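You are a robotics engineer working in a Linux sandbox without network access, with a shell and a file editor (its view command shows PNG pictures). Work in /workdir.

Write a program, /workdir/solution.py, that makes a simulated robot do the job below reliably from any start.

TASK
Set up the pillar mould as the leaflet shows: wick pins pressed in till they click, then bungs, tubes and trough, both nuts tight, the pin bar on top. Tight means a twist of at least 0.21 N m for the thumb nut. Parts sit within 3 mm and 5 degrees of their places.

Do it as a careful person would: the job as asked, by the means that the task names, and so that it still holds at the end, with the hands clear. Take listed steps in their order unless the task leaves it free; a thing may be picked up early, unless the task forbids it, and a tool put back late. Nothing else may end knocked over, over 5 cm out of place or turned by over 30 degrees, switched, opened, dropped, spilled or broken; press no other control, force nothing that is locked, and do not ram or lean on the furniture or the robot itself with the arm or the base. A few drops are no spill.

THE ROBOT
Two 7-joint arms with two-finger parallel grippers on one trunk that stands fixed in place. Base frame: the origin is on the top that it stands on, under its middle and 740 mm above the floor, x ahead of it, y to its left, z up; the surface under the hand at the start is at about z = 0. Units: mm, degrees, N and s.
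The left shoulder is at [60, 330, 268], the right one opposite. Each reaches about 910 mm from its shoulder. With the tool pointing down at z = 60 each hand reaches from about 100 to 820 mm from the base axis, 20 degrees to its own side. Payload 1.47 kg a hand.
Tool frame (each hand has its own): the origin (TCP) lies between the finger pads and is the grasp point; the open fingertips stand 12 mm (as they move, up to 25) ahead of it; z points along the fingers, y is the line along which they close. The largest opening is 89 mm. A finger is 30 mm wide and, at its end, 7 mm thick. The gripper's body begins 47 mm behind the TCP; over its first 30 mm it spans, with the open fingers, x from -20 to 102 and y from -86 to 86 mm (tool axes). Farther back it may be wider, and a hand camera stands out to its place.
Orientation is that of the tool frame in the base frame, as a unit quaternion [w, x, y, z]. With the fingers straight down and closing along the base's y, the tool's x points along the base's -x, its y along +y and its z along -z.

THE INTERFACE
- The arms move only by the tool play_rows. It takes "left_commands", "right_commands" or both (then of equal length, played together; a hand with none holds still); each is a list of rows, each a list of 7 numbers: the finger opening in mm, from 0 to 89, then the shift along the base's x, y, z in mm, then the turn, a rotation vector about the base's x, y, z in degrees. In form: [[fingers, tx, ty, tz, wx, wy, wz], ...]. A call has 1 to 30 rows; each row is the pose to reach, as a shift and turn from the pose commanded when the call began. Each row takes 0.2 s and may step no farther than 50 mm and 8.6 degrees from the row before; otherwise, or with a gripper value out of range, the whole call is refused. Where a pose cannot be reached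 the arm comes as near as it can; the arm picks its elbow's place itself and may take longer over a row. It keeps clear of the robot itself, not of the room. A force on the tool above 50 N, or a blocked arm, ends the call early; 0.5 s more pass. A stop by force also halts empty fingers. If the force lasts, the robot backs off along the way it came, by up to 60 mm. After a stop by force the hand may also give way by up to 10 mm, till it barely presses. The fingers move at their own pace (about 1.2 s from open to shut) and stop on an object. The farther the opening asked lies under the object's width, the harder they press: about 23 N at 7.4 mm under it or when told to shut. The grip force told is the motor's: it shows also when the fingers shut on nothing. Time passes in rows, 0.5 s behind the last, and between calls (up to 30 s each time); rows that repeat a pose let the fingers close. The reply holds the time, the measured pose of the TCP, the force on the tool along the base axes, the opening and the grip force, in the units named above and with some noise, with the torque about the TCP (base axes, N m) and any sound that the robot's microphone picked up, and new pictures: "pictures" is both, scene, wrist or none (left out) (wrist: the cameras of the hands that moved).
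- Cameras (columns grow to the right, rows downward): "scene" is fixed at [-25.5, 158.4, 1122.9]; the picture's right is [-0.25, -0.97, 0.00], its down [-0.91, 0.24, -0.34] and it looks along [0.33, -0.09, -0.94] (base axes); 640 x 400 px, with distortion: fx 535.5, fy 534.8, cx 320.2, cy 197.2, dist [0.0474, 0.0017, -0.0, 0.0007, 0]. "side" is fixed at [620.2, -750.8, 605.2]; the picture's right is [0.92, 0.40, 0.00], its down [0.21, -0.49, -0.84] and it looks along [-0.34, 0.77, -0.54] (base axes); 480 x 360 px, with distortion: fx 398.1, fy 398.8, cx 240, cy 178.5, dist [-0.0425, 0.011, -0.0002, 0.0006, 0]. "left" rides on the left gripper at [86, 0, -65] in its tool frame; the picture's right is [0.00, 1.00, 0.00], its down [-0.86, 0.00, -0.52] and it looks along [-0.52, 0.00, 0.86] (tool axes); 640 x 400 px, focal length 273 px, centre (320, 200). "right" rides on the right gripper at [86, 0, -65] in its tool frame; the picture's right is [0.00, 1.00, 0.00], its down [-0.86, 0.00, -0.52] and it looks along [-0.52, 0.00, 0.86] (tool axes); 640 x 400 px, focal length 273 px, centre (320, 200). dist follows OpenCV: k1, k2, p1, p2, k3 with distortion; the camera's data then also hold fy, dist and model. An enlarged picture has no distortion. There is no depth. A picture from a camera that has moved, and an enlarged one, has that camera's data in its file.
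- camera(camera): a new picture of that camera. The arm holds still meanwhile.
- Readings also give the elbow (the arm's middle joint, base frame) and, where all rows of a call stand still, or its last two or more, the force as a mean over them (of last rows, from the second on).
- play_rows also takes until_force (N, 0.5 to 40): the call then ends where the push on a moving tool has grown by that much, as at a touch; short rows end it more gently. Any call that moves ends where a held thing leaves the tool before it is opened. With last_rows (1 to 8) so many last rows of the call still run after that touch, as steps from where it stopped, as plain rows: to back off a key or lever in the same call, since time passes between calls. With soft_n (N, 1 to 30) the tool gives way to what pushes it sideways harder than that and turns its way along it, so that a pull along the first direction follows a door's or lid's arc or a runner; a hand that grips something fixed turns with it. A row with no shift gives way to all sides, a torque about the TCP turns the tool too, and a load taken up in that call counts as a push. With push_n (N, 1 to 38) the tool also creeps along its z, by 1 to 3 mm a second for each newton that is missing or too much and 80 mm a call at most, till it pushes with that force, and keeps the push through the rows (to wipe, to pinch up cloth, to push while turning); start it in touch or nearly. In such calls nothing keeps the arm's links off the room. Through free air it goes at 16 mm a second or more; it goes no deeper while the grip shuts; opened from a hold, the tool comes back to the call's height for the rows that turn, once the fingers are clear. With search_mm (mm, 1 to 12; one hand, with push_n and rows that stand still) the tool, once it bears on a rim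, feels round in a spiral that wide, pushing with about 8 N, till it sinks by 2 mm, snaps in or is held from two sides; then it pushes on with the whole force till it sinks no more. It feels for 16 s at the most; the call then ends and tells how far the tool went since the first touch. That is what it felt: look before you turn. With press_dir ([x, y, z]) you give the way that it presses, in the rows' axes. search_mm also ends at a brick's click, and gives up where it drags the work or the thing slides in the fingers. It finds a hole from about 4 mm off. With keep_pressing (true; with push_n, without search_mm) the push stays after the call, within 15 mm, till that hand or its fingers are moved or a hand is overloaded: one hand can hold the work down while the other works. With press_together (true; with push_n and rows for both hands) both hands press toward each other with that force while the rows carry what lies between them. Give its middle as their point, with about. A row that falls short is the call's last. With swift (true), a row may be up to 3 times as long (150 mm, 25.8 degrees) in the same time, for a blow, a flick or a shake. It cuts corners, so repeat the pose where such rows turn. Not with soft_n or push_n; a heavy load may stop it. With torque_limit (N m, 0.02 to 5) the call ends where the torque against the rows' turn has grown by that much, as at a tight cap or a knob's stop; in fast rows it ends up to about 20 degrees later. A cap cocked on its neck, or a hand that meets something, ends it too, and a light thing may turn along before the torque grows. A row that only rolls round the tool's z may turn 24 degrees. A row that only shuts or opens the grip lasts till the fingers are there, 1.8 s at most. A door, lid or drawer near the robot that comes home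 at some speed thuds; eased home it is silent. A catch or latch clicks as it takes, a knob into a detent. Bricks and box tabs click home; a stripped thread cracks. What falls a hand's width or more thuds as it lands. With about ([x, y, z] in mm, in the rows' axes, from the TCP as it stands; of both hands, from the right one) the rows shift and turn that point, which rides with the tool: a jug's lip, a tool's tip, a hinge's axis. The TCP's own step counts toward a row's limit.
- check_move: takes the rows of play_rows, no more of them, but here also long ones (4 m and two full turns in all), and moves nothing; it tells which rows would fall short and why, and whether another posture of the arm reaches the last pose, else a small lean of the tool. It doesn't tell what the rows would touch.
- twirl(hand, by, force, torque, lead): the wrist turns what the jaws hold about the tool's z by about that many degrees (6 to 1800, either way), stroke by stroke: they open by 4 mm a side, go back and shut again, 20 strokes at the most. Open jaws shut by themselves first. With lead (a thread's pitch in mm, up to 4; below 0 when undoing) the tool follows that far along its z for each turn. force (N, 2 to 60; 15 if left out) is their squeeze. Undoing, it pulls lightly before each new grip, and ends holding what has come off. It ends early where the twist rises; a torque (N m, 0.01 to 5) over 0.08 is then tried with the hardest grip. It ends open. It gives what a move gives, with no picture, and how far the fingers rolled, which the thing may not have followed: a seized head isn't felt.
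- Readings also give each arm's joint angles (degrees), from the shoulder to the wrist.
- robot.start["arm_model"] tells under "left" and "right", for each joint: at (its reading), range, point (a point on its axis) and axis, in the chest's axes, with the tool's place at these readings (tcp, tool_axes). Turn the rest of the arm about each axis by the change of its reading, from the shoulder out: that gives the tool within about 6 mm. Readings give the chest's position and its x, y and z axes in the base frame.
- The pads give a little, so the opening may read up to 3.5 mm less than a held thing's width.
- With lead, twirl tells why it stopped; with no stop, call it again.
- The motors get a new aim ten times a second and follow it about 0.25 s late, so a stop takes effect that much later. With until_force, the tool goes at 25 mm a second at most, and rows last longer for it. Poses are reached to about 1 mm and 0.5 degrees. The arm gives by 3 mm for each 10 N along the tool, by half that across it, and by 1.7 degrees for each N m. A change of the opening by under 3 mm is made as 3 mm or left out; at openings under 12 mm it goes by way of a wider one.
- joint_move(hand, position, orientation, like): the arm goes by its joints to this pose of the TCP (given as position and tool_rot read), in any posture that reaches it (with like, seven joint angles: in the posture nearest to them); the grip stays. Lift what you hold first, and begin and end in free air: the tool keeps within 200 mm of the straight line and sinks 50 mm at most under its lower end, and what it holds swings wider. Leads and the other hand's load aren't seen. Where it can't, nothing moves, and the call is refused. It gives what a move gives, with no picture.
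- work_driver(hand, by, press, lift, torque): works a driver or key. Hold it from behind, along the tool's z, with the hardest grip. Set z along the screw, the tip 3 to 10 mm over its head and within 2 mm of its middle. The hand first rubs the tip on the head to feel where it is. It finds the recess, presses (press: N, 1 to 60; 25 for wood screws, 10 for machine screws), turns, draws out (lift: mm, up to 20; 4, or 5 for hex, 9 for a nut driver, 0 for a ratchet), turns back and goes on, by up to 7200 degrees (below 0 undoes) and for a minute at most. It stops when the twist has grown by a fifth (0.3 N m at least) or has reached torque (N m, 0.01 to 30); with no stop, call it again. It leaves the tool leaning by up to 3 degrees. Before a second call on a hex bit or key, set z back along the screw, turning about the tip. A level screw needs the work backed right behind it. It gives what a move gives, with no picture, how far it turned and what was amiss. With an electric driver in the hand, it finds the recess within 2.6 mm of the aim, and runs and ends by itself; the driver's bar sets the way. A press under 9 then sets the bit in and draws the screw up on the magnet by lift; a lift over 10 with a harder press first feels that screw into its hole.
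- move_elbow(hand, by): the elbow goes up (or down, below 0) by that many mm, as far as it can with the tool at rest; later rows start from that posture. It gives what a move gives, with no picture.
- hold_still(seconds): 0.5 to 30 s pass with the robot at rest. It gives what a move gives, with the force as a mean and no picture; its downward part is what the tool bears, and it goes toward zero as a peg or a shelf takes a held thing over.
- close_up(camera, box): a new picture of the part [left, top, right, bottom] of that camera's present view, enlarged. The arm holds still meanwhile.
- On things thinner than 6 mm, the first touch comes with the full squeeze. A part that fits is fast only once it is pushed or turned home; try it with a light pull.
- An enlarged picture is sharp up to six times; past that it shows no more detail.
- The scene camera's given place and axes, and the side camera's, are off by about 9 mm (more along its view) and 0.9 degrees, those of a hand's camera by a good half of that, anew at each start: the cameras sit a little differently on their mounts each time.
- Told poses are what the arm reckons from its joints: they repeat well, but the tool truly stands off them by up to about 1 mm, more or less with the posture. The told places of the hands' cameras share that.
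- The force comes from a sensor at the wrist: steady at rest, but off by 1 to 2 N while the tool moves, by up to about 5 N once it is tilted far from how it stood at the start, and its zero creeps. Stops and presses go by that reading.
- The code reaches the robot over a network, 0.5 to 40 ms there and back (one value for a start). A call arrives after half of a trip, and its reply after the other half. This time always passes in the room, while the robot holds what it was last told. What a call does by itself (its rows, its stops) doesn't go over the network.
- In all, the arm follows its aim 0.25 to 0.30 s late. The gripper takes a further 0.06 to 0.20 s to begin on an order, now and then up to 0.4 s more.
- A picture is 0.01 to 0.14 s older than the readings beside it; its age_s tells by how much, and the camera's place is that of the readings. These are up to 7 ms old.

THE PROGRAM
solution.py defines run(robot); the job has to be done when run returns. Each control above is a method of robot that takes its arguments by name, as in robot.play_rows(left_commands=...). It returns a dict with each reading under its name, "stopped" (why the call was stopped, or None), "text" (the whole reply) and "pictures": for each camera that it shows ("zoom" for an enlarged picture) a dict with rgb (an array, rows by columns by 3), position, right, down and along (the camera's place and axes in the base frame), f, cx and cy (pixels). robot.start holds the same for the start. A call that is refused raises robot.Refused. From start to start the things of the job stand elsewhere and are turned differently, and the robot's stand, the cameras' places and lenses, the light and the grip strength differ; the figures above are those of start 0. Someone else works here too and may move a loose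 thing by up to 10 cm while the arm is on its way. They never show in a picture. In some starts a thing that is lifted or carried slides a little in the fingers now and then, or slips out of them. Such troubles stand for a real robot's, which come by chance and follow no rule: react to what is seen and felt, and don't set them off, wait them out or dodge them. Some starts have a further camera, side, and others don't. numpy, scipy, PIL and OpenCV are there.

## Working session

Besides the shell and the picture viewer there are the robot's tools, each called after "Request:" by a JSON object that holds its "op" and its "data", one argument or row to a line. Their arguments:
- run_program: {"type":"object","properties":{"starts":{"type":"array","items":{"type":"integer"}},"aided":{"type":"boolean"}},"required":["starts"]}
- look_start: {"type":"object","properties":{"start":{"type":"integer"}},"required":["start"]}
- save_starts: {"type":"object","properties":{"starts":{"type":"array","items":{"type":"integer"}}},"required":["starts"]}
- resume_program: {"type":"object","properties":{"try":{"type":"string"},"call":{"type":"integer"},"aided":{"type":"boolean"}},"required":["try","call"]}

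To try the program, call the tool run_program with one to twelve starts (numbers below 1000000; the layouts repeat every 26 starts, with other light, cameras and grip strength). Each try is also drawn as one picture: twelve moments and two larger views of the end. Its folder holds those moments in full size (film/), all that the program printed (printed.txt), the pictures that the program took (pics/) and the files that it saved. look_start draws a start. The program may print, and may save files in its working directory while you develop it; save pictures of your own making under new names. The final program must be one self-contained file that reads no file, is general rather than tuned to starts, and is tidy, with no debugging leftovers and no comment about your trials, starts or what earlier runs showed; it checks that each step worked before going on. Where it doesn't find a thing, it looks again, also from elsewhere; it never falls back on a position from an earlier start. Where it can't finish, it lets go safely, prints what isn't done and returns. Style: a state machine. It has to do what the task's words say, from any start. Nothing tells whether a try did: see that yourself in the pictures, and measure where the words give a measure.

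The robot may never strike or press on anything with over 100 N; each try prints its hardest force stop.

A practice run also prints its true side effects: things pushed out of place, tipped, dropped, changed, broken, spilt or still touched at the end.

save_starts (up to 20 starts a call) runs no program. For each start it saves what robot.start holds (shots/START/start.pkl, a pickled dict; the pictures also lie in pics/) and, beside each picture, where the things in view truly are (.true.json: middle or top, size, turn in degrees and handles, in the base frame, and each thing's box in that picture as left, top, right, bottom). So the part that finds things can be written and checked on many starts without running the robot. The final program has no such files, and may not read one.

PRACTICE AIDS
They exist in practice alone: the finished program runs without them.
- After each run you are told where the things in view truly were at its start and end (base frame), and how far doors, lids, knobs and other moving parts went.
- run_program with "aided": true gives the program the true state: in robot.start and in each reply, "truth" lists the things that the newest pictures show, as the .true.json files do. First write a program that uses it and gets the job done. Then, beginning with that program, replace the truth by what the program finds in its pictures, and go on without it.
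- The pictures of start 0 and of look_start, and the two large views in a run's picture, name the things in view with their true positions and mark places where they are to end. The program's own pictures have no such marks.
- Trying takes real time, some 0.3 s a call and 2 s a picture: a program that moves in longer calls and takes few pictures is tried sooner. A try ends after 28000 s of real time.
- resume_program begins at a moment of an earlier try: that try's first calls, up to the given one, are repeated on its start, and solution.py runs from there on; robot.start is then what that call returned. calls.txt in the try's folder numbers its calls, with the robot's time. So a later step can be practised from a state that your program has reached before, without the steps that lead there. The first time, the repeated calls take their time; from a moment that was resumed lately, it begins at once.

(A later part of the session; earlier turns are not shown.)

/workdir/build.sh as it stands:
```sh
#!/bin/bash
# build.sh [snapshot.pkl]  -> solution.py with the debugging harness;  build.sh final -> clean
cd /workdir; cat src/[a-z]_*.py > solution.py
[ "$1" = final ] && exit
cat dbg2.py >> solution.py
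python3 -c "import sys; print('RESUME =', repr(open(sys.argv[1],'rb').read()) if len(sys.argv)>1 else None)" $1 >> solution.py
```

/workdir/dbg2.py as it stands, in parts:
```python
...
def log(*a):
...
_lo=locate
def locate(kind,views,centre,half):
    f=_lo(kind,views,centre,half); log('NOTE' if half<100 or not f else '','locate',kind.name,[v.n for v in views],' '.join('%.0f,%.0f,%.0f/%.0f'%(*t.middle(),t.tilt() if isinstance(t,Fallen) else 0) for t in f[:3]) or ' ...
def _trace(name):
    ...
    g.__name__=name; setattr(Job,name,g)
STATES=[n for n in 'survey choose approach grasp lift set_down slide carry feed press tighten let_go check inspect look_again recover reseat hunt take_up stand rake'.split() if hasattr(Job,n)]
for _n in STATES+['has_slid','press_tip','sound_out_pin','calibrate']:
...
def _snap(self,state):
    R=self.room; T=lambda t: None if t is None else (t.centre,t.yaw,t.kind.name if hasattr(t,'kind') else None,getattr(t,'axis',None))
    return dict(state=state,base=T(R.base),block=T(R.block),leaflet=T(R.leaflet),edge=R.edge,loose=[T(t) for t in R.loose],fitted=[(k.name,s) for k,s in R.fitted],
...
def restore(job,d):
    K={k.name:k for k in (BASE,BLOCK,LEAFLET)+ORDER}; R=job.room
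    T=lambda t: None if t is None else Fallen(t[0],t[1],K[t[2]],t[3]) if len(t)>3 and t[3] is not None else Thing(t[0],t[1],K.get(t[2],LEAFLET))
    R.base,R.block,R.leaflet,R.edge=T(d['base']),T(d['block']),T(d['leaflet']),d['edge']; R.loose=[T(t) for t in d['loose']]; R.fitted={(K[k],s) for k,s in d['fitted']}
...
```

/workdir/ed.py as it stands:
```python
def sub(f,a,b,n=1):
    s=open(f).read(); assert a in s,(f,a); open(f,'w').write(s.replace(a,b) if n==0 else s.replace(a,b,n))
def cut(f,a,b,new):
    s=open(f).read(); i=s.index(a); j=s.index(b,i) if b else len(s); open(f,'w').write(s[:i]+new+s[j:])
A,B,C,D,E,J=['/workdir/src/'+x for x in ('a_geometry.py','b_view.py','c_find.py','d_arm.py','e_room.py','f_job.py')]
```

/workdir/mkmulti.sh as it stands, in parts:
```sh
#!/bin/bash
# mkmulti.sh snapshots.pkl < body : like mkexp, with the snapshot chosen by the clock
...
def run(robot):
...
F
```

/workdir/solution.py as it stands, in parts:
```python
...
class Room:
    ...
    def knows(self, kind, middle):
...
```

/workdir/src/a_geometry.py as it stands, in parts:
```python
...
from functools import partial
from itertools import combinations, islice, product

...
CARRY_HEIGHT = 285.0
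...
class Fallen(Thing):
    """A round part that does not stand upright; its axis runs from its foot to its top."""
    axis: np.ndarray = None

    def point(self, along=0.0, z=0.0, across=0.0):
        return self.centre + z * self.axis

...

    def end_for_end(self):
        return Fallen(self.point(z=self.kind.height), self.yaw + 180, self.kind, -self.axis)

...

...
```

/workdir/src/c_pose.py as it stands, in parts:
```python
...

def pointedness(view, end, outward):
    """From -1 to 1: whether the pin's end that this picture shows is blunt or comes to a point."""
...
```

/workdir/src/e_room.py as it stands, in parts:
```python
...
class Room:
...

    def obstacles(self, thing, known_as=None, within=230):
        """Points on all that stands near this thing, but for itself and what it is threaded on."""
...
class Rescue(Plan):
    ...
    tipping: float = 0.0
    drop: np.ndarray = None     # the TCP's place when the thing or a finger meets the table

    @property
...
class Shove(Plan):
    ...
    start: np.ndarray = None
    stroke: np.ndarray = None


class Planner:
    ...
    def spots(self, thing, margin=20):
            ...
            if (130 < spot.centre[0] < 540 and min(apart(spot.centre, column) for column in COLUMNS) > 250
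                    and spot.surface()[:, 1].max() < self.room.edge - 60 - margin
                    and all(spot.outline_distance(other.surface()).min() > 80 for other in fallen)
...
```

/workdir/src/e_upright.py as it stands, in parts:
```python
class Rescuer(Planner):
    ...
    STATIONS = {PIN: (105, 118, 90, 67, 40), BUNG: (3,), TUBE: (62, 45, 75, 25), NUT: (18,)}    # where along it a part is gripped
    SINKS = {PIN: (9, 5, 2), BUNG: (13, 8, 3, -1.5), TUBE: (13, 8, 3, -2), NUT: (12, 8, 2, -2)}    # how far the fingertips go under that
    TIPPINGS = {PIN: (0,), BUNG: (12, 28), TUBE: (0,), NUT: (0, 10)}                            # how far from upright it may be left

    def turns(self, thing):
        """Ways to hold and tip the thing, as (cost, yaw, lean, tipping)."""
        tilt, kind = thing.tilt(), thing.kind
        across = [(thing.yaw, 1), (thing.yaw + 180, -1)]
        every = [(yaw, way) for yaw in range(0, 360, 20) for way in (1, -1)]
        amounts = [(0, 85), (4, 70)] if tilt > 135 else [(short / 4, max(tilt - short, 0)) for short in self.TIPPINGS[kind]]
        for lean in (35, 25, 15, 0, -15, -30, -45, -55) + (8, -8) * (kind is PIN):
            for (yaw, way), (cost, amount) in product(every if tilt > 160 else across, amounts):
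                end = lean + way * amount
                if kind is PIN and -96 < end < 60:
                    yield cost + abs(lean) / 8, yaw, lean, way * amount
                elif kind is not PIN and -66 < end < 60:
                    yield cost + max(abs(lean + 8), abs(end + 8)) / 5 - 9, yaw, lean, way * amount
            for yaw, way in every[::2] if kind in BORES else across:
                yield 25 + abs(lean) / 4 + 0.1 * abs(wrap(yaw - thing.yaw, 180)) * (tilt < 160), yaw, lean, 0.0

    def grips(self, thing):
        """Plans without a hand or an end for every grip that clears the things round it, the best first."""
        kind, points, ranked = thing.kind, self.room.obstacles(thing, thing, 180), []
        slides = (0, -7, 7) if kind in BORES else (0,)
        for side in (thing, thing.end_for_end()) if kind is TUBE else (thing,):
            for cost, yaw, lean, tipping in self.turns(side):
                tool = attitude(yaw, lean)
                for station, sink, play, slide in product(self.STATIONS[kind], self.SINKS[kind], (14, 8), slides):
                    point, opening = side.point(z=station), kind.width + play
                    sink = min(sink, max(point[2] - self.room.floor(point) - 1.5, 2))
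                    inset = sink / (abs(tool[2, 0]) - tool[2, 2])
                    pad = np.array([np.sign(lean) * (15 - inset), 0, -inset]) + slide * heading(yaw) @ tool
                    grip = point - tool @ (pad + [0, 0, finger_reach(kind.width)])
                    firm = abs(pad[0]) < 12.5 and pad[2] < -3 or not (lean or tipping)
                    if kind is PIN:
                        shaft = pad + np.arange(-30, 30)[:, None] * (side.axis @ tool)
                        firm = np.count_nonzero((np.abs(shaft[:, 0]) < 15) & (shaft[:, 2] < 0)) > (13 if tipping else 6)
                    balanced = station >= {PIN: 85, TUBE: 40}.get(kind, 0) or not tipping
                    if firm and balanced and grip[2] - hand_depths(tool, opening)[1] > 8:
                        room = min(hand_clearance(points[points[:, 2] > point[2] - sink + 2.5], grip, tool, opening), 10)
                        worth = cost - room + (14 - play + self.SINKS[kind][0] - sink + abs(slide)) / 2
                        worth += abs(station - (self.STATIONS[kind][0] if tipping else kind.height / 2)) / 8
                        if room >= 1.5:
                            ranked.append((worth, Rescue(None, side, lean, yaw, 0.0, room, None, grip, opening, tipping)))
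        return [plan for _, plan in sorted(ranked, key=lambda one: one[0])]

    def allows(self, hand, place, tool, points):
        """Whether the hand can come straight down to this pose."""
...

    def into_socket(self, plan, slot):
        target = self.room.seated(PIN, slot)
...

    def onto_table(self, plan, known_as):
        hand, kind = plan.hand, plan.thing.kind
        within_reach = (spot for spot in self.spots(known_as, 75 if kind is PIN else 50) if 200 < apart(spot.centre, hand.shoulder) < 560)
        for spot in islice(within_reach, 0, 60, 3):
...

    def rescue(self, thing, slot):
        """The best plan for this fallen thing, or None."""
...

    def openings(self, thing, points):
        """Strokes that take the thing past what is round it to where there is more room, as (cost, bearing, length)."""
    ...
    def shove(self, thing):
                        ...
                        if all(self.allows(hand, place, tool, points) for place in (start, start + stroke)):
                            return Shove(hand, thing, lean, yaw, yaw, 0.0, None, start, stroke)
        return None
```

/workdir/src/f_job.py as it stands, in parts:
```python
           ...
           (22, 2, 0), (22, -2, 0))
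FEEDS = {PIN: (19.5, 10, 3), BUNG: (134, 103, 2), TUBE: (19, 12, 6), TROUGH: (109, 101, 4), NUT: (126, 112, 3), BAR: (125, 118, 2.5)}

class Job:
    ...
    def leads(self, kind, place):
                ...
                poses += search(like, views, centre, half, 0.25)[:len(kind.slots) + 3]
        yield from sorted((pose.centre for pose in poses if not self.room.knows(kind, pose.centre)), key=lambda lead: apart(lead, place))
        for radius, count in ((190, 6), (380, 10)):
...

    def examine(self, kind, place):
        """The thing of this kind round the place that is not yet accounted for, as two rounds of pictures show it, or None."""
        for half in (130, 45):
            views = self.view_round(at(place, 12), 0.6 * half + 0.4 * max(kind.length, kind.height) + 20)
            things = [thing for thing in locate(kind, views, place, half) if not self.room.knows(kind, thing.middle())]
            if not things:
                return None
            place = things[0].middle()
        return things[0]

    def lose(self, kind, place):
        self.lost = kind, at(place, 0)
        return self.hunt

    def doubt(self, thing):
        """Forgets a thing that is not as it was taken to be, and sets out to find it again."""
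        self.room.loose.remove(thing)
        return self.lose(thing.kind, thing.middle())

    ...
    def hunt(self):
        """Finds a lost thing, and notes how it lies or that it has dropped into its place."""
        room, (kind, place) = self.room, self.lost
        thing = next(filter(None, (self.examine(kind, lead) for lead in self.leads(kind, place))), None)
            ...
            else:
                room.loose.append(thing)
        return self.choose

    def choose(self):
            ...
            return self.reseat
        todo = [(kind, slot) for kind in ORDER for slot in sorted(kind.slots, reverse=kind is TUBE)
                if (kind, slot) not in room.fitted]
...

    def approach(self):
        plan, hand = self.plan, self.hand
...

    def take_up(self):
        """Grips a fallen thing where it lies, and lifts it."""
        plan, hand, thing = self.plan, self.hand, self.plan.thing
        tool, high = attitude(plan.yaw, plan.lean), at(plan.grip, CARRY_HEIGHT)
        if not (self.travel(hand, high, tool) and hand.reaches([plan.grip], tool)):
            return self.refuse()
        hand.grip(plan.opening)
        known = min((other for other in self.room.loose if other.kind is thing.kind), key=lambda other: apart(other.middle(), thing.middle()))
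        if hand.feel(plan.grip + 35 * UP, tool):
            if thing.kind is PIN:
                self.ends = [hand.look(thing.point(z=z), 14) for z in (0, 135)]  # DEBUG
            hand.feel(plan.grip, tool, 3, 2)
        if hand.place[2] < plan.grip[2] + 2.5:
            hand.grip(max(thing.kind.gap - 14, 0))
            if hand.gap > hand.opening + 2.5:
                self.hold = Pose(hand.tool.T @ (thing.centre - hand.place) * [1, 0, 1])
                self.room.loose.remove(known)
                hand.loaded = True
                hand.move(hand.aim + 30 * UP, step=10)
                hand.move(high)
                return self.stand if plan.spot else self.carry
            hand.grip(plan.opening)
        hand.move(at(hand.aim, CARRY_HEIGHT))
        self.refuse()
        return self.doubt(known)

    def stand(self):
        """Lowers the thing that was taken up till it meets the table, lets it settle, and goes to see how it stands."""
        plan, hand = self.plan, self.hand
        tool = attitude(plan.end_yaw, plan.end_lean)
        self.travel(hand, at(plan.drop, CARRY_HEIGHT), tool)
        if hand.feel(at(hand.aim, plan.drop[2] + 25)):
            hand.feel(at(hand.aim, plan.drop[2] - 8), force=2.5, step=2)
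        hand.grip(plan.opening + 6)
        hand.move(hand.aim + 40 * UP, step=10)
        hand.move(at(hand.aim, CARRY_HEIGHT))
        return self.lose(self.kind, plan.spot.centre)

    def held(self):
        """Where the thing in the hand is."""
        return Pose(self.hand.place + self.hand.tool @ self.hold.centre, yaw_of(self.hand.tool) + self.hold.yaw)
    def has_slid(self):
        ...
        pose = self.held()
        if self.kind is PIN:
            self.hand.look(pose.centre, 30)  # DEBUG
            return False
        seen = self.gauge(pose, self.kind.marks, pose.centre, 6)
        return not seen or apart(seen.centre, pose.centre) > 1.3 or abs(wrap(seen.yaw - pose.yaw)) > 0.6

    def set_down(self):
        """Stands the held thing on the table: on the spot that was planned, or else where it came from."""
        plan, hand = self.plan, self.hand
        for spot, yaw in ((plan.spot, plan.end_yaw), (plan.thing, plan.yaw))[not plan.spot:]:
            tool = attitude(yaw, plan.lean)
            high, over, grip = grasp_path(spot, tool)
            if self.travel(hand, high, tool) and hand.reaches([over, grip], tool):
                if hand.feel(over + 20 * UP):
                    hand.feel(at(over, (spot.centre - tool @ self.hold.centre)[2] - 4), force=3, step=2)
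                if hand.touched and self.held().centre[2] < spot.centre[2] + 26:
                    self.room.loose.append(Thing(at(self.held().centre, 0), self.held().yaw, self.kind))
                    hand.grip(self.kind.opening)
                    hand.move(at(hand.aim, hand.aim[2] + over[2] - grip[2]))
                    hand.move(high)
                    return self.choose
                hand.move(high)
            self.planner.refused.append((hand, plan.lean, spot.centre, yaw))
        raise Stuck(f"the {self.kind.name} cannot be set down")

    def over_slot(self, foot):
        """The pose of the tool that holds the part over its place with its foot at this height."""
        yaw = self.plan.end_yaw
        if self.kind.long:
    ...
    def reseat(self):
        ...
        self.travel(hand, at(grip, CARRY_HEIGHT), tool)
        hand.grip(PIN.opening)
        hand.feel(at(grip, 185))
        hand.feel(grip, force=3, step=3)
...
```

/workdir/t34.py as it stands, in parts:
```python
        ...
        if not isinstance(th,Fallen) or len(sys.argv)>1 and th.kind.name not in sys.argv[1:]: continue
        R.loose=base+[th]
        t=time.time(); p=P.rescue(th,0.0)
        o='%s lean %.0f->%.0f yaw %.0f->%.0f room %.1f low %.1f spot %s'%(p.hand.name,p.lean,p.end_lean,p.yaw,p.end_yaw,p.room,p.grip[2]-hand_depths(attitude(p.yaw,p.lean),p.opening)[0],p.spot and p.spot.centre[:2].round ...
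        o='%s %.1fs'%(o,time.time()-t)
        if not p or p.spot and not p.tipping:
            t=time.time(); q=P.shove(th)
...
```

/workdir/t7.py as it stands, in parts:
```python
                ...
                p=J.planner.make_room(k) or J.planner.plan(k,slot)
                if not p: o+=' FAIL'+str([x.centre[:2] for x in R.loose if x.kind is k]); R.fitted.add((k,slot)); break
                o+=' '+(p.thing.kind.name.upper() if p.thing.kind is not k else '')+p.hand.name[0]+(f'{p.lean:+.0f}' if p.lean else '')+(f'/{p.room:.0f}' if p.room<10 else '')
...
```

```bash
cd /workdir && python3 - <<'E'
from ed import *
P='/workdir/src/c_pose.py'; U='/workdir/src/e_upright.py'
sub(A,'''    axis: np.ndarray = None

''','''    axis: np.ndarray = None
    sure: bool = False      # whether a pin's point has been told from its foot

''')
sub(A,"self.kind, -self.axis)","self.kind, -self.axis, self.sure)")
sub(E,'''    def obstacles(self''','''    def settled(self, pin, pointing):
        """A lying pin as found, made level where it lies on a flat top, and turned to the way it is known to point."""
        middle, axis = pin.middle(), pin.axis
        level = self.floor(middle + 2 * UP) + PIN.width / 2
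        if abs(pin.tilt() - 90) < 2.5 and middle[2] < level + 3:
            middle, axis = at(middle, level), heading(pin.yaw)
        axis = axis if axis @ pointing >= 0 else -axis
        return Fallen(middle - PIN.height / 2 * axis, bearing(axis), PIN, axis, axis @ pointing > 0.7)

    def obstacles(self''')
sub(E,'''    drop: np.ndarray = None     # the TCP's place when the thing or a finger meets the table
''','''    drop: np.ndarray = None     # the TCP's place when the thing or a finger meets what it is put on
    slot: float = None          # the socket that a pin goes to
''')
cut(U,"    def turns(self","    def allows",'''    def turns(self, thing):
        """Ways to hold and tip the thing, as (cost, yaw, lean, tipping, whether that raises it)."""
        tilt, kind = thing.tilt(), thing.kind
        across = [(thing.yaw, 1), (thing.yaw + 180, -1)]
        every = [(yaw, way) for yaw in range(0, 360, 20) for way in (1, -1)]
        amounts = [(0, 85), (4, 70)] if tilt > 135 else [(short / 4, max(tilt - short, 0)) for short in self.TIPPINGS[kind]]
        for lean in (35, 25, 15, 0, -15, -30, -45, -55) + (45, 8, -8) * (kind is PIN):
            for (yaw, way), (cost, amount) in product(every if tilt > 160 else across, amounts):
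                end = lean + way * amount
                if -66 < end < 60 and (thing.sure or kind is not PIN):
                    yield cost + max(abs(lean + 8), abs(end + 8)) / 5 - 9, yaw, lean, way * amount, True
            for yaw, way in every[::2] if kind in BORES else across:
                askew = abs(wrap(yaw - thing.yaw, 180)) * (tilt < 160)
                yield 25 + abs(lean) / 4 + 0.1 * askew, yaw, lean, way * (tilt - 90) * (kind is PIN), False

    def is_firm(self, thing, pad, tool, raises):
        """Whether the pads have enough of the thing when its gripped point is at this place from the fingertips."""
        if thing.kind is PIN:
            shaft = pad + np.arange(-30, 30)[:, None] * (thing.axis @ tool)
            return np.count_nonzero((np.abs(shaft[:, 0]) < 15) & (shaft[:, 2] < 0)) > (13 if raises else 7)
        return abs(pad[0]) < 12.5 and pad[2] < -3 or not (pad[0] or raises)

    def grips(self, thing):
        """Plans without a hand or an end for every grip that clears the things round it, the best first."""
        kind, points, ranked = thing.kind, self.room.obstacles(thing, thing, 180), []
        for side in (thing, thing.end_for_end()) if kind is TUBE else (thing,):
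            for (cost, yaw, lean, tipping, raises), station in product(self.turns(side), self.STATIONS[kind]):
                if raises and station < {PIN: 85, TUBE: 40}.get(kind, 0):
                    continue
                tool, point = attitude(yaw, lean), side.point(z=station)
                deepest = max(point[2] - self.room.floor(point) - 1.5, 2)
                cost += abs(station - (self.STATIONS[kind][0] if raises else kind.height / 2)) / 8
                sinks = {min(sink, deepest) for sink in self.SINKS[kind]}
                for sink, play, slide in product(sinks, (14, 8), (0, -7, 7) if kind in BORES else (0,)):
                    inset, opening = sink / (abs(tool[2, 0]) - tool[2, 2]), kind.width + play
                    pad = np.array([np.sign(lean) * (15 - inset), 0, -inset]) + slide * heading(yaw) @ tool * bool(slide)
                    grip = point - tool @ (pad + [0, 0, finger_reach(kind.width)])
                    if self.is_firm(side, pad, tool, raises) and grip[2] - hand_depths(tool, opening)[1] > 8:
                        room = min(hand_clearance(points[points[:, 2] > point[2] - sink + 0.5], grip, tool, opening), 10)
                        if room >= 1.5:
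                            ranked.append((cost - room + (abs(slide) - play - sink) / 2,
                                           Rescue(None, side, lean, yaw, 0.0, room, None, grip, opening, tipping)))
        return [plan for _, plan in sorted(ranked, key=lambda one: one[0])]

''')
sub(U," @ tool * bool(slide)"," @ tool")
sub(U,"SINKS = {PIN: (9, 5, 2),","SINKS = {PIN: (12, 8, 2),")
cut(U,"    def into_socket","    def onto_table",'''    def into_socket(self, plan):
        for slot in sorted((slot for slot in SOCKETS if (PIN, slot) not in self.room.fitted), key=abs):
            target = self.room.seated(PIN, slot)
            points = self.room.obstacles(target, None, 400)
            for way in (90, -90, 70, -70, 110, -110, 50, -50, 130, -130, 30, -30, 150, -150):
                tool = attitude(target.yaw + way, plan.end_lean)
                place = target.centre - self.moved(plan, tool).centre
                if hand_clearance(points, place, tool, PIN.opening) > self.FAIR and self.allows(plan.hand, place, tool, points):
                    return replace(plan, end_yaw=target.yaw + way, slot=slot)
        return None

    def onto_rest(self, plan, known_as):
        """A plan that lays the pin across a long thing, where the fingers can get a deep enough grip to raise it."""
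        rests = [other for other in (self.room.block, *self.room.loose) if other.kind.long]
        places = [(rest, share * (rest.kind.length - 60), rest.yaw + way) for share, way, rest in
                  product((0.1, -0.1, 0.3, -0.3, 0.5, -0.5), (90, -90, 60, -60, 120, -120), rests)]
        for rest, along, yaw in sorted(places, key=lambda one: abs(wrap(one[2] - one[0].yaw - 90, 180)) - one[0].kind.width / 4):
            middle = rest.point(along, rest.kind.height + PIN.width / 2)
            laid = Fallen(middle - PIN.height / 2 * heading(yaw), yaw, PIN, heading(yaw), True)
            points, end_yaw = self.room.obstacles(laid, known_as, 400), yaw + plan.yaw - plan.thing.yaw
            tool, above = attitude(end_yaw, plan.end_lean), points[points[:, 2] > middle[2] - 1.5]
            drop = middle - self.moved(plan, tool).middle()
            if (laid.outline_distance(above).min() > 20 and hand_clearance(above, drop, tool, plan.opening + 6) > self.FAIR
                    and hand_clearance(points, drop + 2 * UP, tool, plan.opening) > 0 and self.allows(plan.hand, drop, tool, points)):
                room = copy(self.room)
                room.loose = [other for other in room.loose if other is not known_as] + [laid]
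                if Rescuer(room, self.refused).rescue(laid, onward=True):
                    return replace(plan, end_yaw=end_yaw, spot=laid, drop=drop)
        return None

''')
cut(U,"    def rescue(self","    def openings",'''    def rescue(self, thing, onward=False):
        """The best plan for this fallen thing, or None; onward asks for one that takes a pin straight to a socket."""
        points, failed = self.room.obstacles(thing, thing, 400), Counter()
        hands = sorted(self.room.hands, key=lambda hand: abs(apart(thing.middle(), hand.shoulder) - 380))
        for grip, hand in product(self.grips(thing), hands):
            tool, attempt = attitude(grip.yaw, grip.lean), (hand, round(grip.yaw), grip.lean, grip.tipping)
            raised = self.moved(grip, attitude(0, grip.end_lean)).tilt() < 1
            if (failed[attempt] < 2 and (raised or not onward) and apart(grip.grip, hand.shoulder) < 760
                    and not self.was_refused(hand, thing, grip.lean, grip.yaw)):
                failed[attempt] += 1
                plan = replace(grip, hand=hand)
                if self.allows(hand, plan.grip, tool, points):
                    plan = self.onto_table(plan, thing) if thing.kind is not PIN else self.into_socket(plan) if raised else self.onto_rest(plan, thing)
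                    if plan:
                        return plan
        return None

''')
sub(U,"self.spots(known_as, 75 if kind is PIN else 50)","self.spots(known_as, 50)")
sub(U,"        hand, kind = plan.hand, plan.thing.kind\n        within","        hand = plan.hand\n        within")
sub(E,"spot.surface()[:, 1].max() < self.room.edge - 60 - margin","spot.surface()[:, 1].max() < self.room.edge - 60 - margin")

# the job
sub(J,"if not self.room.knows(kind, pose.centre))","if not self.room.accounts_for(Thing(pose.centre, pose.yaw, kind)))")
cut(J,"    def examine(self","    def doubt(self",'''    def examine(self, kind, place):
        """The thing of this kind round the place that is not yet accounted for, as two rounds of pictures show it, or None."""
        def found(centre, half, strictness):
            views = self.view_round(centre, 0.6 * half + 0.4 * max(kind.length, kind.height) + 20)
            return [thing for thing in locate(kind, views, centre, half, strictness) if not self.room.accounts_for(thing)]

        likely = found(at(place, 12), 130, 0.85 if kind in FLANKS else 0.55)
        return next((thing for lead in likely[:2] for thing in found(lead.middle(), 45, 1.0)), None)

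    def lose(self, kind, place, pointing=np.zeros(3)):
        self.lost = kind, at(place, 0), pointing
        return self.hunt

''')
sub(J,"return self.lose(thing.kind, thing.middle())","return self.lose(thing.kind, thing.middle(), thing.axis * thing.sure if isinstance(thing, Fallen) else np.zeros(3))")
sub(J,"room, (kind, place) = self.room, self.lost","room, (kind, place, pointing) = self.room, self.lost")
sub(J,"                room.loose.append(thing)\n        return self.choose","                room.loose.append(room.settled(thing, pointing) if kind is PIN and isinstance(thing, Fallen) else thing)\n        return self.choose")
cut(J,"        todo = [(kind","    def approach",'''        todo = [(kind, slot) for kind in ORDER for slot in sorted(kind.slots, key=TURNS.get(kind)) if (kind, slot) not in room.fitted]
        if not todo:
            return None
        self.kind, self.slot = todo[0]
        self.count(f"fitting the {self.kind.name} at {self.slot:+.0f}", 24)
        self.plan = next(filter(None, self.plans()), None)
        if not self.plan:
            self.count(f"finding a {self.kind.name} within reach for {self.slot:+.0f}", 2)
            return self.look_again
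        self.hand, self.kind = self.plan.hand, self.plan.thing.kind
        return {Rescue: self.take_up, Shove: self.shove}.get(type(self.plan), self.approach)

    def plans(self):
        """What may be done next, the most pressing first."""
        planner = self.planner
        for thing in self.room.loose:
            if isinstance(thing, Fallen):
                yield planner.rescue(thing) or planner.shove(thing)
        yield planner.make_room(self.kind) or planner.plan(self.kind, self.slot)
        yield from (planner.shove(thing) for thing in self.room.loose if thing.kind is self.kind and thing.kind in BORES)

''')
sub(J,"FEEDS = {","TURNS = {PIN: lambda slot: -abs(slot), TUBE: lambda slot: -slot}    # the order in which the places are filled\nFEEDS = {")
cut(J,"    def take_up(self","    def held(self",'''    def take_up(self):
        """Grips a fallen thing where it lies, and lifts it."""
        plan, hand, thing = self.plan, self.hand, self.plan.thing
        tool, high = attitude(plan.yaw, plan.lean), at(plan.grip, CARRY_HEIGHT)
        hand.grip(plan.opening)
        if not (self.travel(hand, high, tool) and hand.reaches([plan.grip], tool)):
            return self.refuse()
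        known = min((other for other in self.room.loose if other.kind is thing.kind), key=lambda other: apart(other.middle(), thing.middle()))
        if hand.feel(plan.grip + 25 * UP, tool):
            hand.feel(plan.grip - 1.5 * UP, tool, 3, 2)
        if hand.place[2] < plan.grip[2] + 4:
            hand.grip(max(thing.kind.gap - 14, 0))
            if hand.gap > hand.opening + 2.5:
                self.hold = Pose(hand.tool.T @ (thing.centre - hand.place) * [1, 0, 1])
                self.room.loose.remove(known)
                hand.loaded = True
                hand.move(hand.aim + 30 * UP, step=10)
                hand.move(high)
                self.slot = self.slot if plan.spot else plan.slot
                return self.carry if not plan.spot else self.tell_ends if thing.kind is PIN else self.stand
            hand.grip(plan.opening)
        hand.move(at(hand.aim, CARRY_HEIGHT))
        self.refuse()
        return self.doubt(known)

    def tell_ends(self):
        """Looks at the end of the held pin that is nearest to the camera, to tell its point from its foot."""
        plan, hand = self.plan, self.hand
        pin = replace(plan.thing, centre=self.held().centre)
        outward = np.sign(pin.axis @ hand.tool[:, 0])
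        end = pin.middle() + outward * PIN.height / 2 * pin.axis
        if is_pointed(hand.look(end, 14), end, outward * pin.axis) != (outward > 0):
            plan.thing, plan.spot = plan.thing.end_for_end(), plan.spot.end_for_end()
            self.plan = self.planner.onto_rest(plan, None) or plan
        return self.stand

    def stand(self):
        """Lowers the thing that was taken up till it meets its rest, lets it settle, and goes to see how it stands."""
        plan, hand = self.plan, self.hand
        tool = attitude(plan.end_yaw, plan.end_lean)
        if not self.travel(hand, at(plan.drop, CARRY_HEIGHT), tool):
            self.refuse()
        if hand.feel(at(hand.aim, plan.drop[2] + 25)):
            hand.feel(at(hand.aim, plan.drop[2] - (2 if self.kind is PIN else 8)), force=2.5, step=2)
        place = hand.place + plan.spot.middle() - plan.drop
        hand.grip(plan.opening + 6)
        hand.move(hand.aim + 40 * UP, step=10)
        hand.move(at(hand.aim, CARRY_HEIGHT))
        return self.lose(self.kind, place, plan.spot.axis if self.kind is PIN else np.zeros(3))

    def shove(self):
        """Moves a thing toward the open with the shut fingers, and goes to see where it is then."""
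        plan, hand = self.plan, self.hand
        tool = attitude(plan.yaw, plan.lean)
        self.refuse()
        hand.grip(0)
        if not (self.travel(hand, at(plan.start, CARRY_HEIGHT), tool) and hand.reaches([plan.start, plan.start + plan.stroke], tool)):
            return self.choose
        if hand.feel(plan.start + 25 * UP, tool):
            hand.feel(plan.start - 3 * UP * plan.on_top, tool, 3, 2)
        if hand.place[2] < plan.start[2] + 12:
            hand.feel(hand.aim + plan.stroke, force=6, step=4)
        hand.move(at(hand.aim, CARRY_HEIGHT))
        return self.doubt(plan.thing)

''')
sub(E,"    stroke: np.ndarray = None\n","    stroke: np.ndarray = None\n    on_top: bool = False\n")
sub(U,"None, start, stroke)","None, start, stroke, bool(free.argmax()))")
cut(J,"        if self.kind is PIN:\n            self.hand.look(pose","        seen = self.gauge(pose, self.kind.marks, pose.centre, 6)","        if self.kind is PIN:\n            return False\n")
cut(J,"    def set_down","    def over_slot",'''    def set_down(self):
        """Stands the held thing on the table: on the spot that was planned, where it came from, or on another free one."""
        plan, hand = self.plan, self.hand
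        known = [(spot, yaw) for spot, yaw in ((plan.spot, plan.end_yaw), (plan.thing, plan.yaw)) if spot and not spot.centre[2]]
        for spot, yaw in chain(known, islice(self.planner.landings(hand, plan.thing, plan.end_lean), 0, 40, 8)):
            tool = attitude(yaw, plan.end_lean)
            high, over, grip = grasp_path(spot, tool)
            if self.travel(hand, high, tool) and hand.reaches([over, grip], tool):
                if hand.feel(over + 20 * UP):
                    hand.feel(at(over, (spot.centre - tool @ self.hold.centre)[2] - 4), force=3, step=2)
                if hand.touched and self.held().centre[2] < 26:
                    thing = Thing(at(self.held().centre, 0), self.held().yaw, self.kind)
                    self.room.loose.append(thing)
                    hand.grip(self.kind.opening)
                    hand.move(at(hand.aim, hand.aim[2] + over[2] - grip[2]))
                    hand.move(high)
                    return self.doubt(thing) if self.kind is PIN else self.choose
                hand.move(high)
            self.planner.refused.append((hand, plan.lean, spot.centre, yaw))
        raise Stuck(f"the {self.kind.name} cannot be set down")

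''')
sub(J,'''        if kind is PIN:
            raise Stuck("the pin does not go in")
''','')
sub(J,"        hand.grip(PIN.opening)\n        hand.feel(at(grip, 185))","        hand.grip(PIN.opening + 10)\n        hand.feel(at(grip, 185))")
sub(A,"import combinations, islice","import chain, combinations, islice")
cut(P,"def pointedness",None,'''def is_pointed(view, end, outward):
    return bool(outward is not None)  # TODO


''')
sub('dbg2.py',"def locate(kind,views,centre,half):\n    f=_lo(kind,views,centre,half)","def locate(kind,views,centre,half,st):\n    f=_lo(kind,views,centre,half,st)")
sub('dbg2.py',"stand rake","stand shove tell_ends")
sub('dbg2.py',"getattr(t,'axis',None))","getattr(t,'axis',None),getattr(t,'sure',False))")
sub('dbg2.py',"Fallen(t[0],t[1],K[t[2]],t[3])","Fallen(t[0],t[1],K[t[2]],*t[3:])")
sub('t34.py',"P.rescue(th,0.0)","P.rescue(th)")
sub('t34.py',"        R.loose=base+[th]\n","        th=R.settled(th,np.zeros(3)) if th.kind is PIN else th\n        R.loose=base+[th]\n")
sub('t34.py',"if not p or p.spot and not p.tipping:","if not p:")
sub('t34.py',"p.spot.centre[:2].round()","p.spot.middle().round()")
E
timeout 550 python3 t34.py
```

```text
53 tube [ 406. -311.   19.] tilt 90 yaw 34: right lean 0->0 yaw 34->30 room 10.0 low 7.0 spot [ 495. -371.   45.] 0.9s
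53 bung [ 463. -290.   14.] tilt 106 yaw 27: right lean -15->-15 yaw 40->42 room 10.0 low 4.7 spot [ 495. -371.   10.] 1.3s
53 tube [ 283. -370.   18.] tilt 89 yaw 79: right lean 35->-56 yaw 439->240 room 10.0 low 5.3 spot [ 315. -377.   45.] 0.5s
53 bung [366. 147.  13.] tilt 110 yaw 169: right lean 35->-63 yaw 349->245 room 2.0 low 3.5 spot [ 495. -371.   10.] 3.3s
53 pin [303. -55.  14.] tilt 90 yaw 102: right lean -8->-8 yaw 282->150 room 9.5 low 11.4 spot [216. -13.  18.] 2.2s
54 tube [ 493. -160.   17.] tilt 89 yaw 101: right lean 35->-54 yaw 281->201 room 10.0 low 4.5 spot [ 487. -166.   45.] 0.4s
54 tube [191. 125.  16.] tilt 90 yaw 102: right lean 0->0 yaw 462->247 room 10.0 low 19.6 spot [248. 123.  45.] 0.7s
54 bung [371. 560.  15.] tilt 105 yaw 6: left lean 35->-58 yaw 186->133 room 7.7 low 4.6 spot [425. 482.  10.] 1.0s
54 nut [ 405. -126.   12.] tilt 180 yaw 56: right lean 35->-50 yaw 80->281 room 10.0 low 2.1 spot [ 410. -119.   12.] 0.7s
54 nut [ 39. -51.  14.] tilt 93 yaw 116: None 0.7s | SHOVE none 4.0s
54 pin [294. 360.   2.] tilt 90 yaw 92: None 0.1s | SHOVE left lean 20 yaw 125 start [281. 312.  29.] stroke [ 4. 23.] 0.6s
54 pin [350. 208.  14.] tilt 90 yaw 101: left lean -8->-8 yaw 281->193 room 2.3 low 11.4 spot [175.  -7.  18.] 0.9s
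54 pin [342. 309.  14.] tilt 90 yaw 105: left lean 15->15 yaw 105->12 room 8.0 low 11.2 spot [175.  -7.  18.] 1.3s
59 tube [ 267. -451.   18.] tilt 89 yaw 32: right lean -45->46 yaw 212->143 room 10.0 low 4.7 spot [ 262. -483.   45.] 0.4s
59 bung [339. 532.  12.] tilt 80 yaw -132: None 0.5s | SHOVE left lean -55 yaw 260 start [337. 519.  48.] stroke [ -5. -28.] 0.8s
59 tube [ 399. -118.   20.] tilt 94 yaw 80: right lean 35->-51 yaw 440->242 room 5.2 low 15.1 spot [ 441. -383.   45.] 2.4s
59 bung [397. 150.   9.] tilt 179 yaw 79: left lean -55->30 yaw 100->156 room 9.0 low 8.4 spot [365. 192.  10.] 1.9s
59 tube [ 400. -360.   16.] tilt 91 yaw 115: right lean 35->-54 yaw 475->242 room 10.0 low 4.2 spot [ 441. -383.   45.] 0.6s
59 nut [339. -93.  24.] tilt 69 yaw 150: right lean -45->24 yaw 150->175 room 2.3 low 18.3 spot [ 396. -358.   12.] 2.6s
59 nut [ 414. -169.   13.] tilt 179 yaw 113: left lean -55->30 yaw 180->156 room 4.8 low 1.5 spot [365. 192.  12.] 3.3s
59 pin [302. 115.   2.] tilt 90 yaw 70: left lean -15->-15 yaw 70->5 room 6.9 low -0.8 spot [129. -38.  18.] 0.5s
59 pin [278. -29.   2.] tilt 90 yaw 89: None 0.1s | SHOVE right lean 20 yaw 179 start [268. -29.  29.] stroke [-58.   1.] 1.5s
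59 pin [310.  10.  14.] tilt 90 yaw 94: left lean -15->-15 yaw 274->365 room 8.6 low 11.2 spot [135. -96.  18.] 0.9s
64 tube [277. -87.  32.] tilt 93 yaw 35: right lean 35->-52 yaw 395->102 room 10.0 low 20.8 spot [ 427. -384.   45.] 2.5s
64 tube [ 362. -180.   30.] tilt 89 yaw 125: right lean -55->36 yaw 305->172 room 10.0 low 16.4 spot [ 427. -384.   45.] 1.7s
64 pin [353. 257.   6.] tilt 92 yaw 28: left lean 0->2 yaw 28->2 room 10.0 low 3.7 spot [221.  47.  18.] 4.1s
64 pin [350. 180.  13.] tilt 98 yaw 100: left lean 0->8 yaw 100->142 room 7.2 low 1.0 spot [429. -79.  18.] 3.0s
64 pin [313. 243.   2.] tilt 90 yaw 78: left lean 15->15 yaw 258->182 room 2.2 low -0.8 spot [221.  47.  18.] 0.5s
66 tube [ 302. -162.   16.] tilt 91 yaw 167: right lean 35->-56 yaw 347->281 room 9.3 low 3.8 spot [ 304. -181.   45.] 0.5s
66 bung [518. 733.  12.] tilt 156 yaw 17: None 0.5s | SHOVE none 3.7s
66 bung [390. 106.  14.] tilt 111 yaw -29: left lean 25->-58 yaw 151->253 room 2.4 low 9.5 spot [469. 348.  10.] 2.8s
66 tube [ 457. -310.   16.] tilt 89 yaw -18: left lean -55->36 yaw 162->210 room 10.0 low 3.4 spot [441. 298.  45.] 2.8s
66 nut [ 445. -271.   11.] tilt 180 yaw 100: right lean 15->-55 yaw 40->188 room 10.0 low 2.6 spot [ 441. -278.   12.] 0.5s
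66 pin [298. 463.   2.] tilt 90 yaw 67: left lean 15->15 yaw 247->180 room 4.0 low -0.8 spot [234.  13.  18.] 0.7s
66 pin [309. 265.  11.] tilt 98 yaw 65: left lean 0->-8 yaw 245->180 room 10.0 low 1.0 spot [234.  13.  18.] 0.8s
66 pin [315. 104.  18.] tilt 85 yaw 83: left lean -8->-13 yaw 83->170 room 1.9 low 12.8 spot [349. 500.  30.] 0.3s
```

```bash
cd /workdir && python3 - <<'E'
import pickle
S=pickle.load(open('messy_by_clock.pkl','rb'))
for sn in S.values(): sn['loose'].sort(key=lambda t: {'pin':0,'bung':1,'nut':2}.get(t[2],3))
pickle.dump(S,open('messy_by_clock.pkl','wb'))
E
./mkmulti.sh messy_by_clock.pkl > /dev/null <<'E'
def exp(job):
    R=job.room; state=job.choose
    R.loose=[R.settled(t,np.zeros(3)) if t.kind is PIN and isinstance(t,Fallen) else t for t in R.loose]
    job.count=lambda *a: None
    plans=job.plans
    def pins_first():
        R.loose.sort(key=lambda t: (not getattr(t,'sure',False), t.kind is not PIN)); return plans()
    job.plans=pins_first
    leads=job.leads; job.leads=lambda k,p: islice(leads(k,p),2)
    while state and state!=job.approach and state!=job.look_again and not (state==job.choose and _t.time()-job.robot.t0>1100):
        try: state=state()
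        except Slipped: state=job.recover
        except Stuck as e: log('NOTE stuck',e); break
    log('NOTE left', [(t.kind.name,t.middle().round()) for t in R.loose if isinstance(t,Fallen)])
E
```

```text
(no output)
```

Request:
{"op": "resume_program", "data": {
  "try": "runs/039_start64",
  "call": 342
}}

```text
start 64: the program ran to its end; ended at 1403 s after 359 calls; force stops 0; side effects: none; picture: runs/041_start64/film.png
truly, at the start (base frame, mm): mould base middle [323.0, -8.0, 63.0], turned -90.0 degrees; bung middle [71.0, 71.0, 10.0], turned -147.0 degrees; mould tube middle [332.0, -387.0, 45.0], turned -96.0 degrees; bung middle [400.0, 372.0, 10.0], turned 79.0 degrees; mould tube middle [275.0, -249.0, 45.0], turned -102.0 degrees; bung middle [421.0, 108.0, 10.0], turned 67.0 degrees; mould tube middle [517.0, -355.0, 45.0], turned -44.0 degrees; bung middle [428.0, 201.0, 10.0], turned 176.0 degrees; mould tube middle [164.0, -251.0, 45.0], turned 16.0 degrees; bung middle [448.0, 436.0, 10.0], turned -65.0 degrees; mould tube middle [110.0, -71.0, 45.0], turned -83.0 degrees; pouring trough middle [224.0, 20.0, 8.0], turned -88.0 degrees; pin bar middle [423.0, -98.0, 8.0], turned 83.0 degrees; wick pin middle [225.0, 411.0, 74.0], turned 107.0 degrees; wick pin middle [237.0, 372.0, 74.0], turned 107.0 degrees; wick pin middle [252.0, 333.0, 74.0], turned 107.0 degrees
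truly, at the end (base frame, mm): mould base middle [323.0, -8.0, 63.0], turned -90.0 degrees; bung middle [71.0, 71.0, 10.0], turned -147.0 degrees; mould tube middle [332.0, -387.0, 45.0], turned -96.0 degrees; bung middle [400.0, 372.0, 10.0], turned 79.0 degrees; mould tube middle [277.0, -87.0, 30.0], turned -59.0 degrees; bung middle [396.0, 76.0, 10.0], turned 84.0 degrees; mould tube middle [361.0, -180.0, 28.0], turned -144.0 degrees; bung middle [345.0, 36.0, 22.0], turned 170.0 degrees; mould tube middle [164.0, -251.0, 45.0], turned 16.0 degrees; bung middle [448.0, 436.0, 10.0], turned -65.0 degrees; mould tube middle [110.0, -71.0, 45.0], turned -83.0 degrees; pouring trough middle [224.0, 20.0, 8.0], turned -88.0 degrees; pin bar middle [424.0, -98.0, 8.0], turned 82.0 degrees; wick pin middle [385.0, 253.0, 2.0], turned -56.0 degrees; wick pin middle [323.0, -8.0, 80.0], turned -125.0 degrees; wick pin middle [329.0, 248.0, 2.0], turned 160.0 degrees
```

```bash
cd /workdir; ./brief.sh $(ls runs | tail -1)
```

```text
== 041_start64
0: pin -100 l (293 225) lean8 RELAY {locate pin [22, 25, 28] 354,255,6/92 314,241,2/90 351,177,13/100}
28: pin -100 l (361 114) RELAY T25.2 T36.0 {locate pin [61, 64, 67] 432,-79,19/90}
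67: pin -100 r (379 -37) RELAY T41.2 {locate pin [89, 92, 95] 437,-74,19/90}
95: pin -100 r (385 -32) RELAY T41.4 {locate pin [117, 120, 123] 440,-68,19/76}
123: pin -100 r (386 -30) lean8 RELAY T34.7 {locate pin [154, 157, 160] 424,-118,19/90}
160: pin -100 r (478 -158) lean-55 T127.2 ppp SNAP@180
183: pin -100 l (299 177) lean15 RELAY T28.2 LEFT@193 {locate pin [207, 210, 213] 367,254,6/92 322,238,2/91}
213: pin -100 l (295 222) RELAY {locate pin [235, 238, 241] 367,256,5/92 318,249,2/90}
241: pin -100 l (309 172) lean-15 RELAY T28.3 LEFT@249 {locate pin [263, 266, 269] 374,254,5/92 325,247,2/90}
269: pin -100 r (308 223) RELAY {locate pin [297, 300, 303] 377,257,4/89 321,248,2/90}
303: pin -100 l (305 182) RELAY T25.2 LEFT@311 {locate pin [325, 328, 331] 376,253,4/89 333,245,2/89}
331: pin -100 l (321 220) RELAY T25.2 LEFT@339 {locate pin [353, 356, 359] 385,252,4/90 329,248,3/91} {left [('pin', array([333., 245.,   2.])), ('tube', array([277., -87.,  32.])), ('tube', array([ 362., -180.,   30.])), ('pin', array([385., 252.,   2.]))]} END real 1103
```

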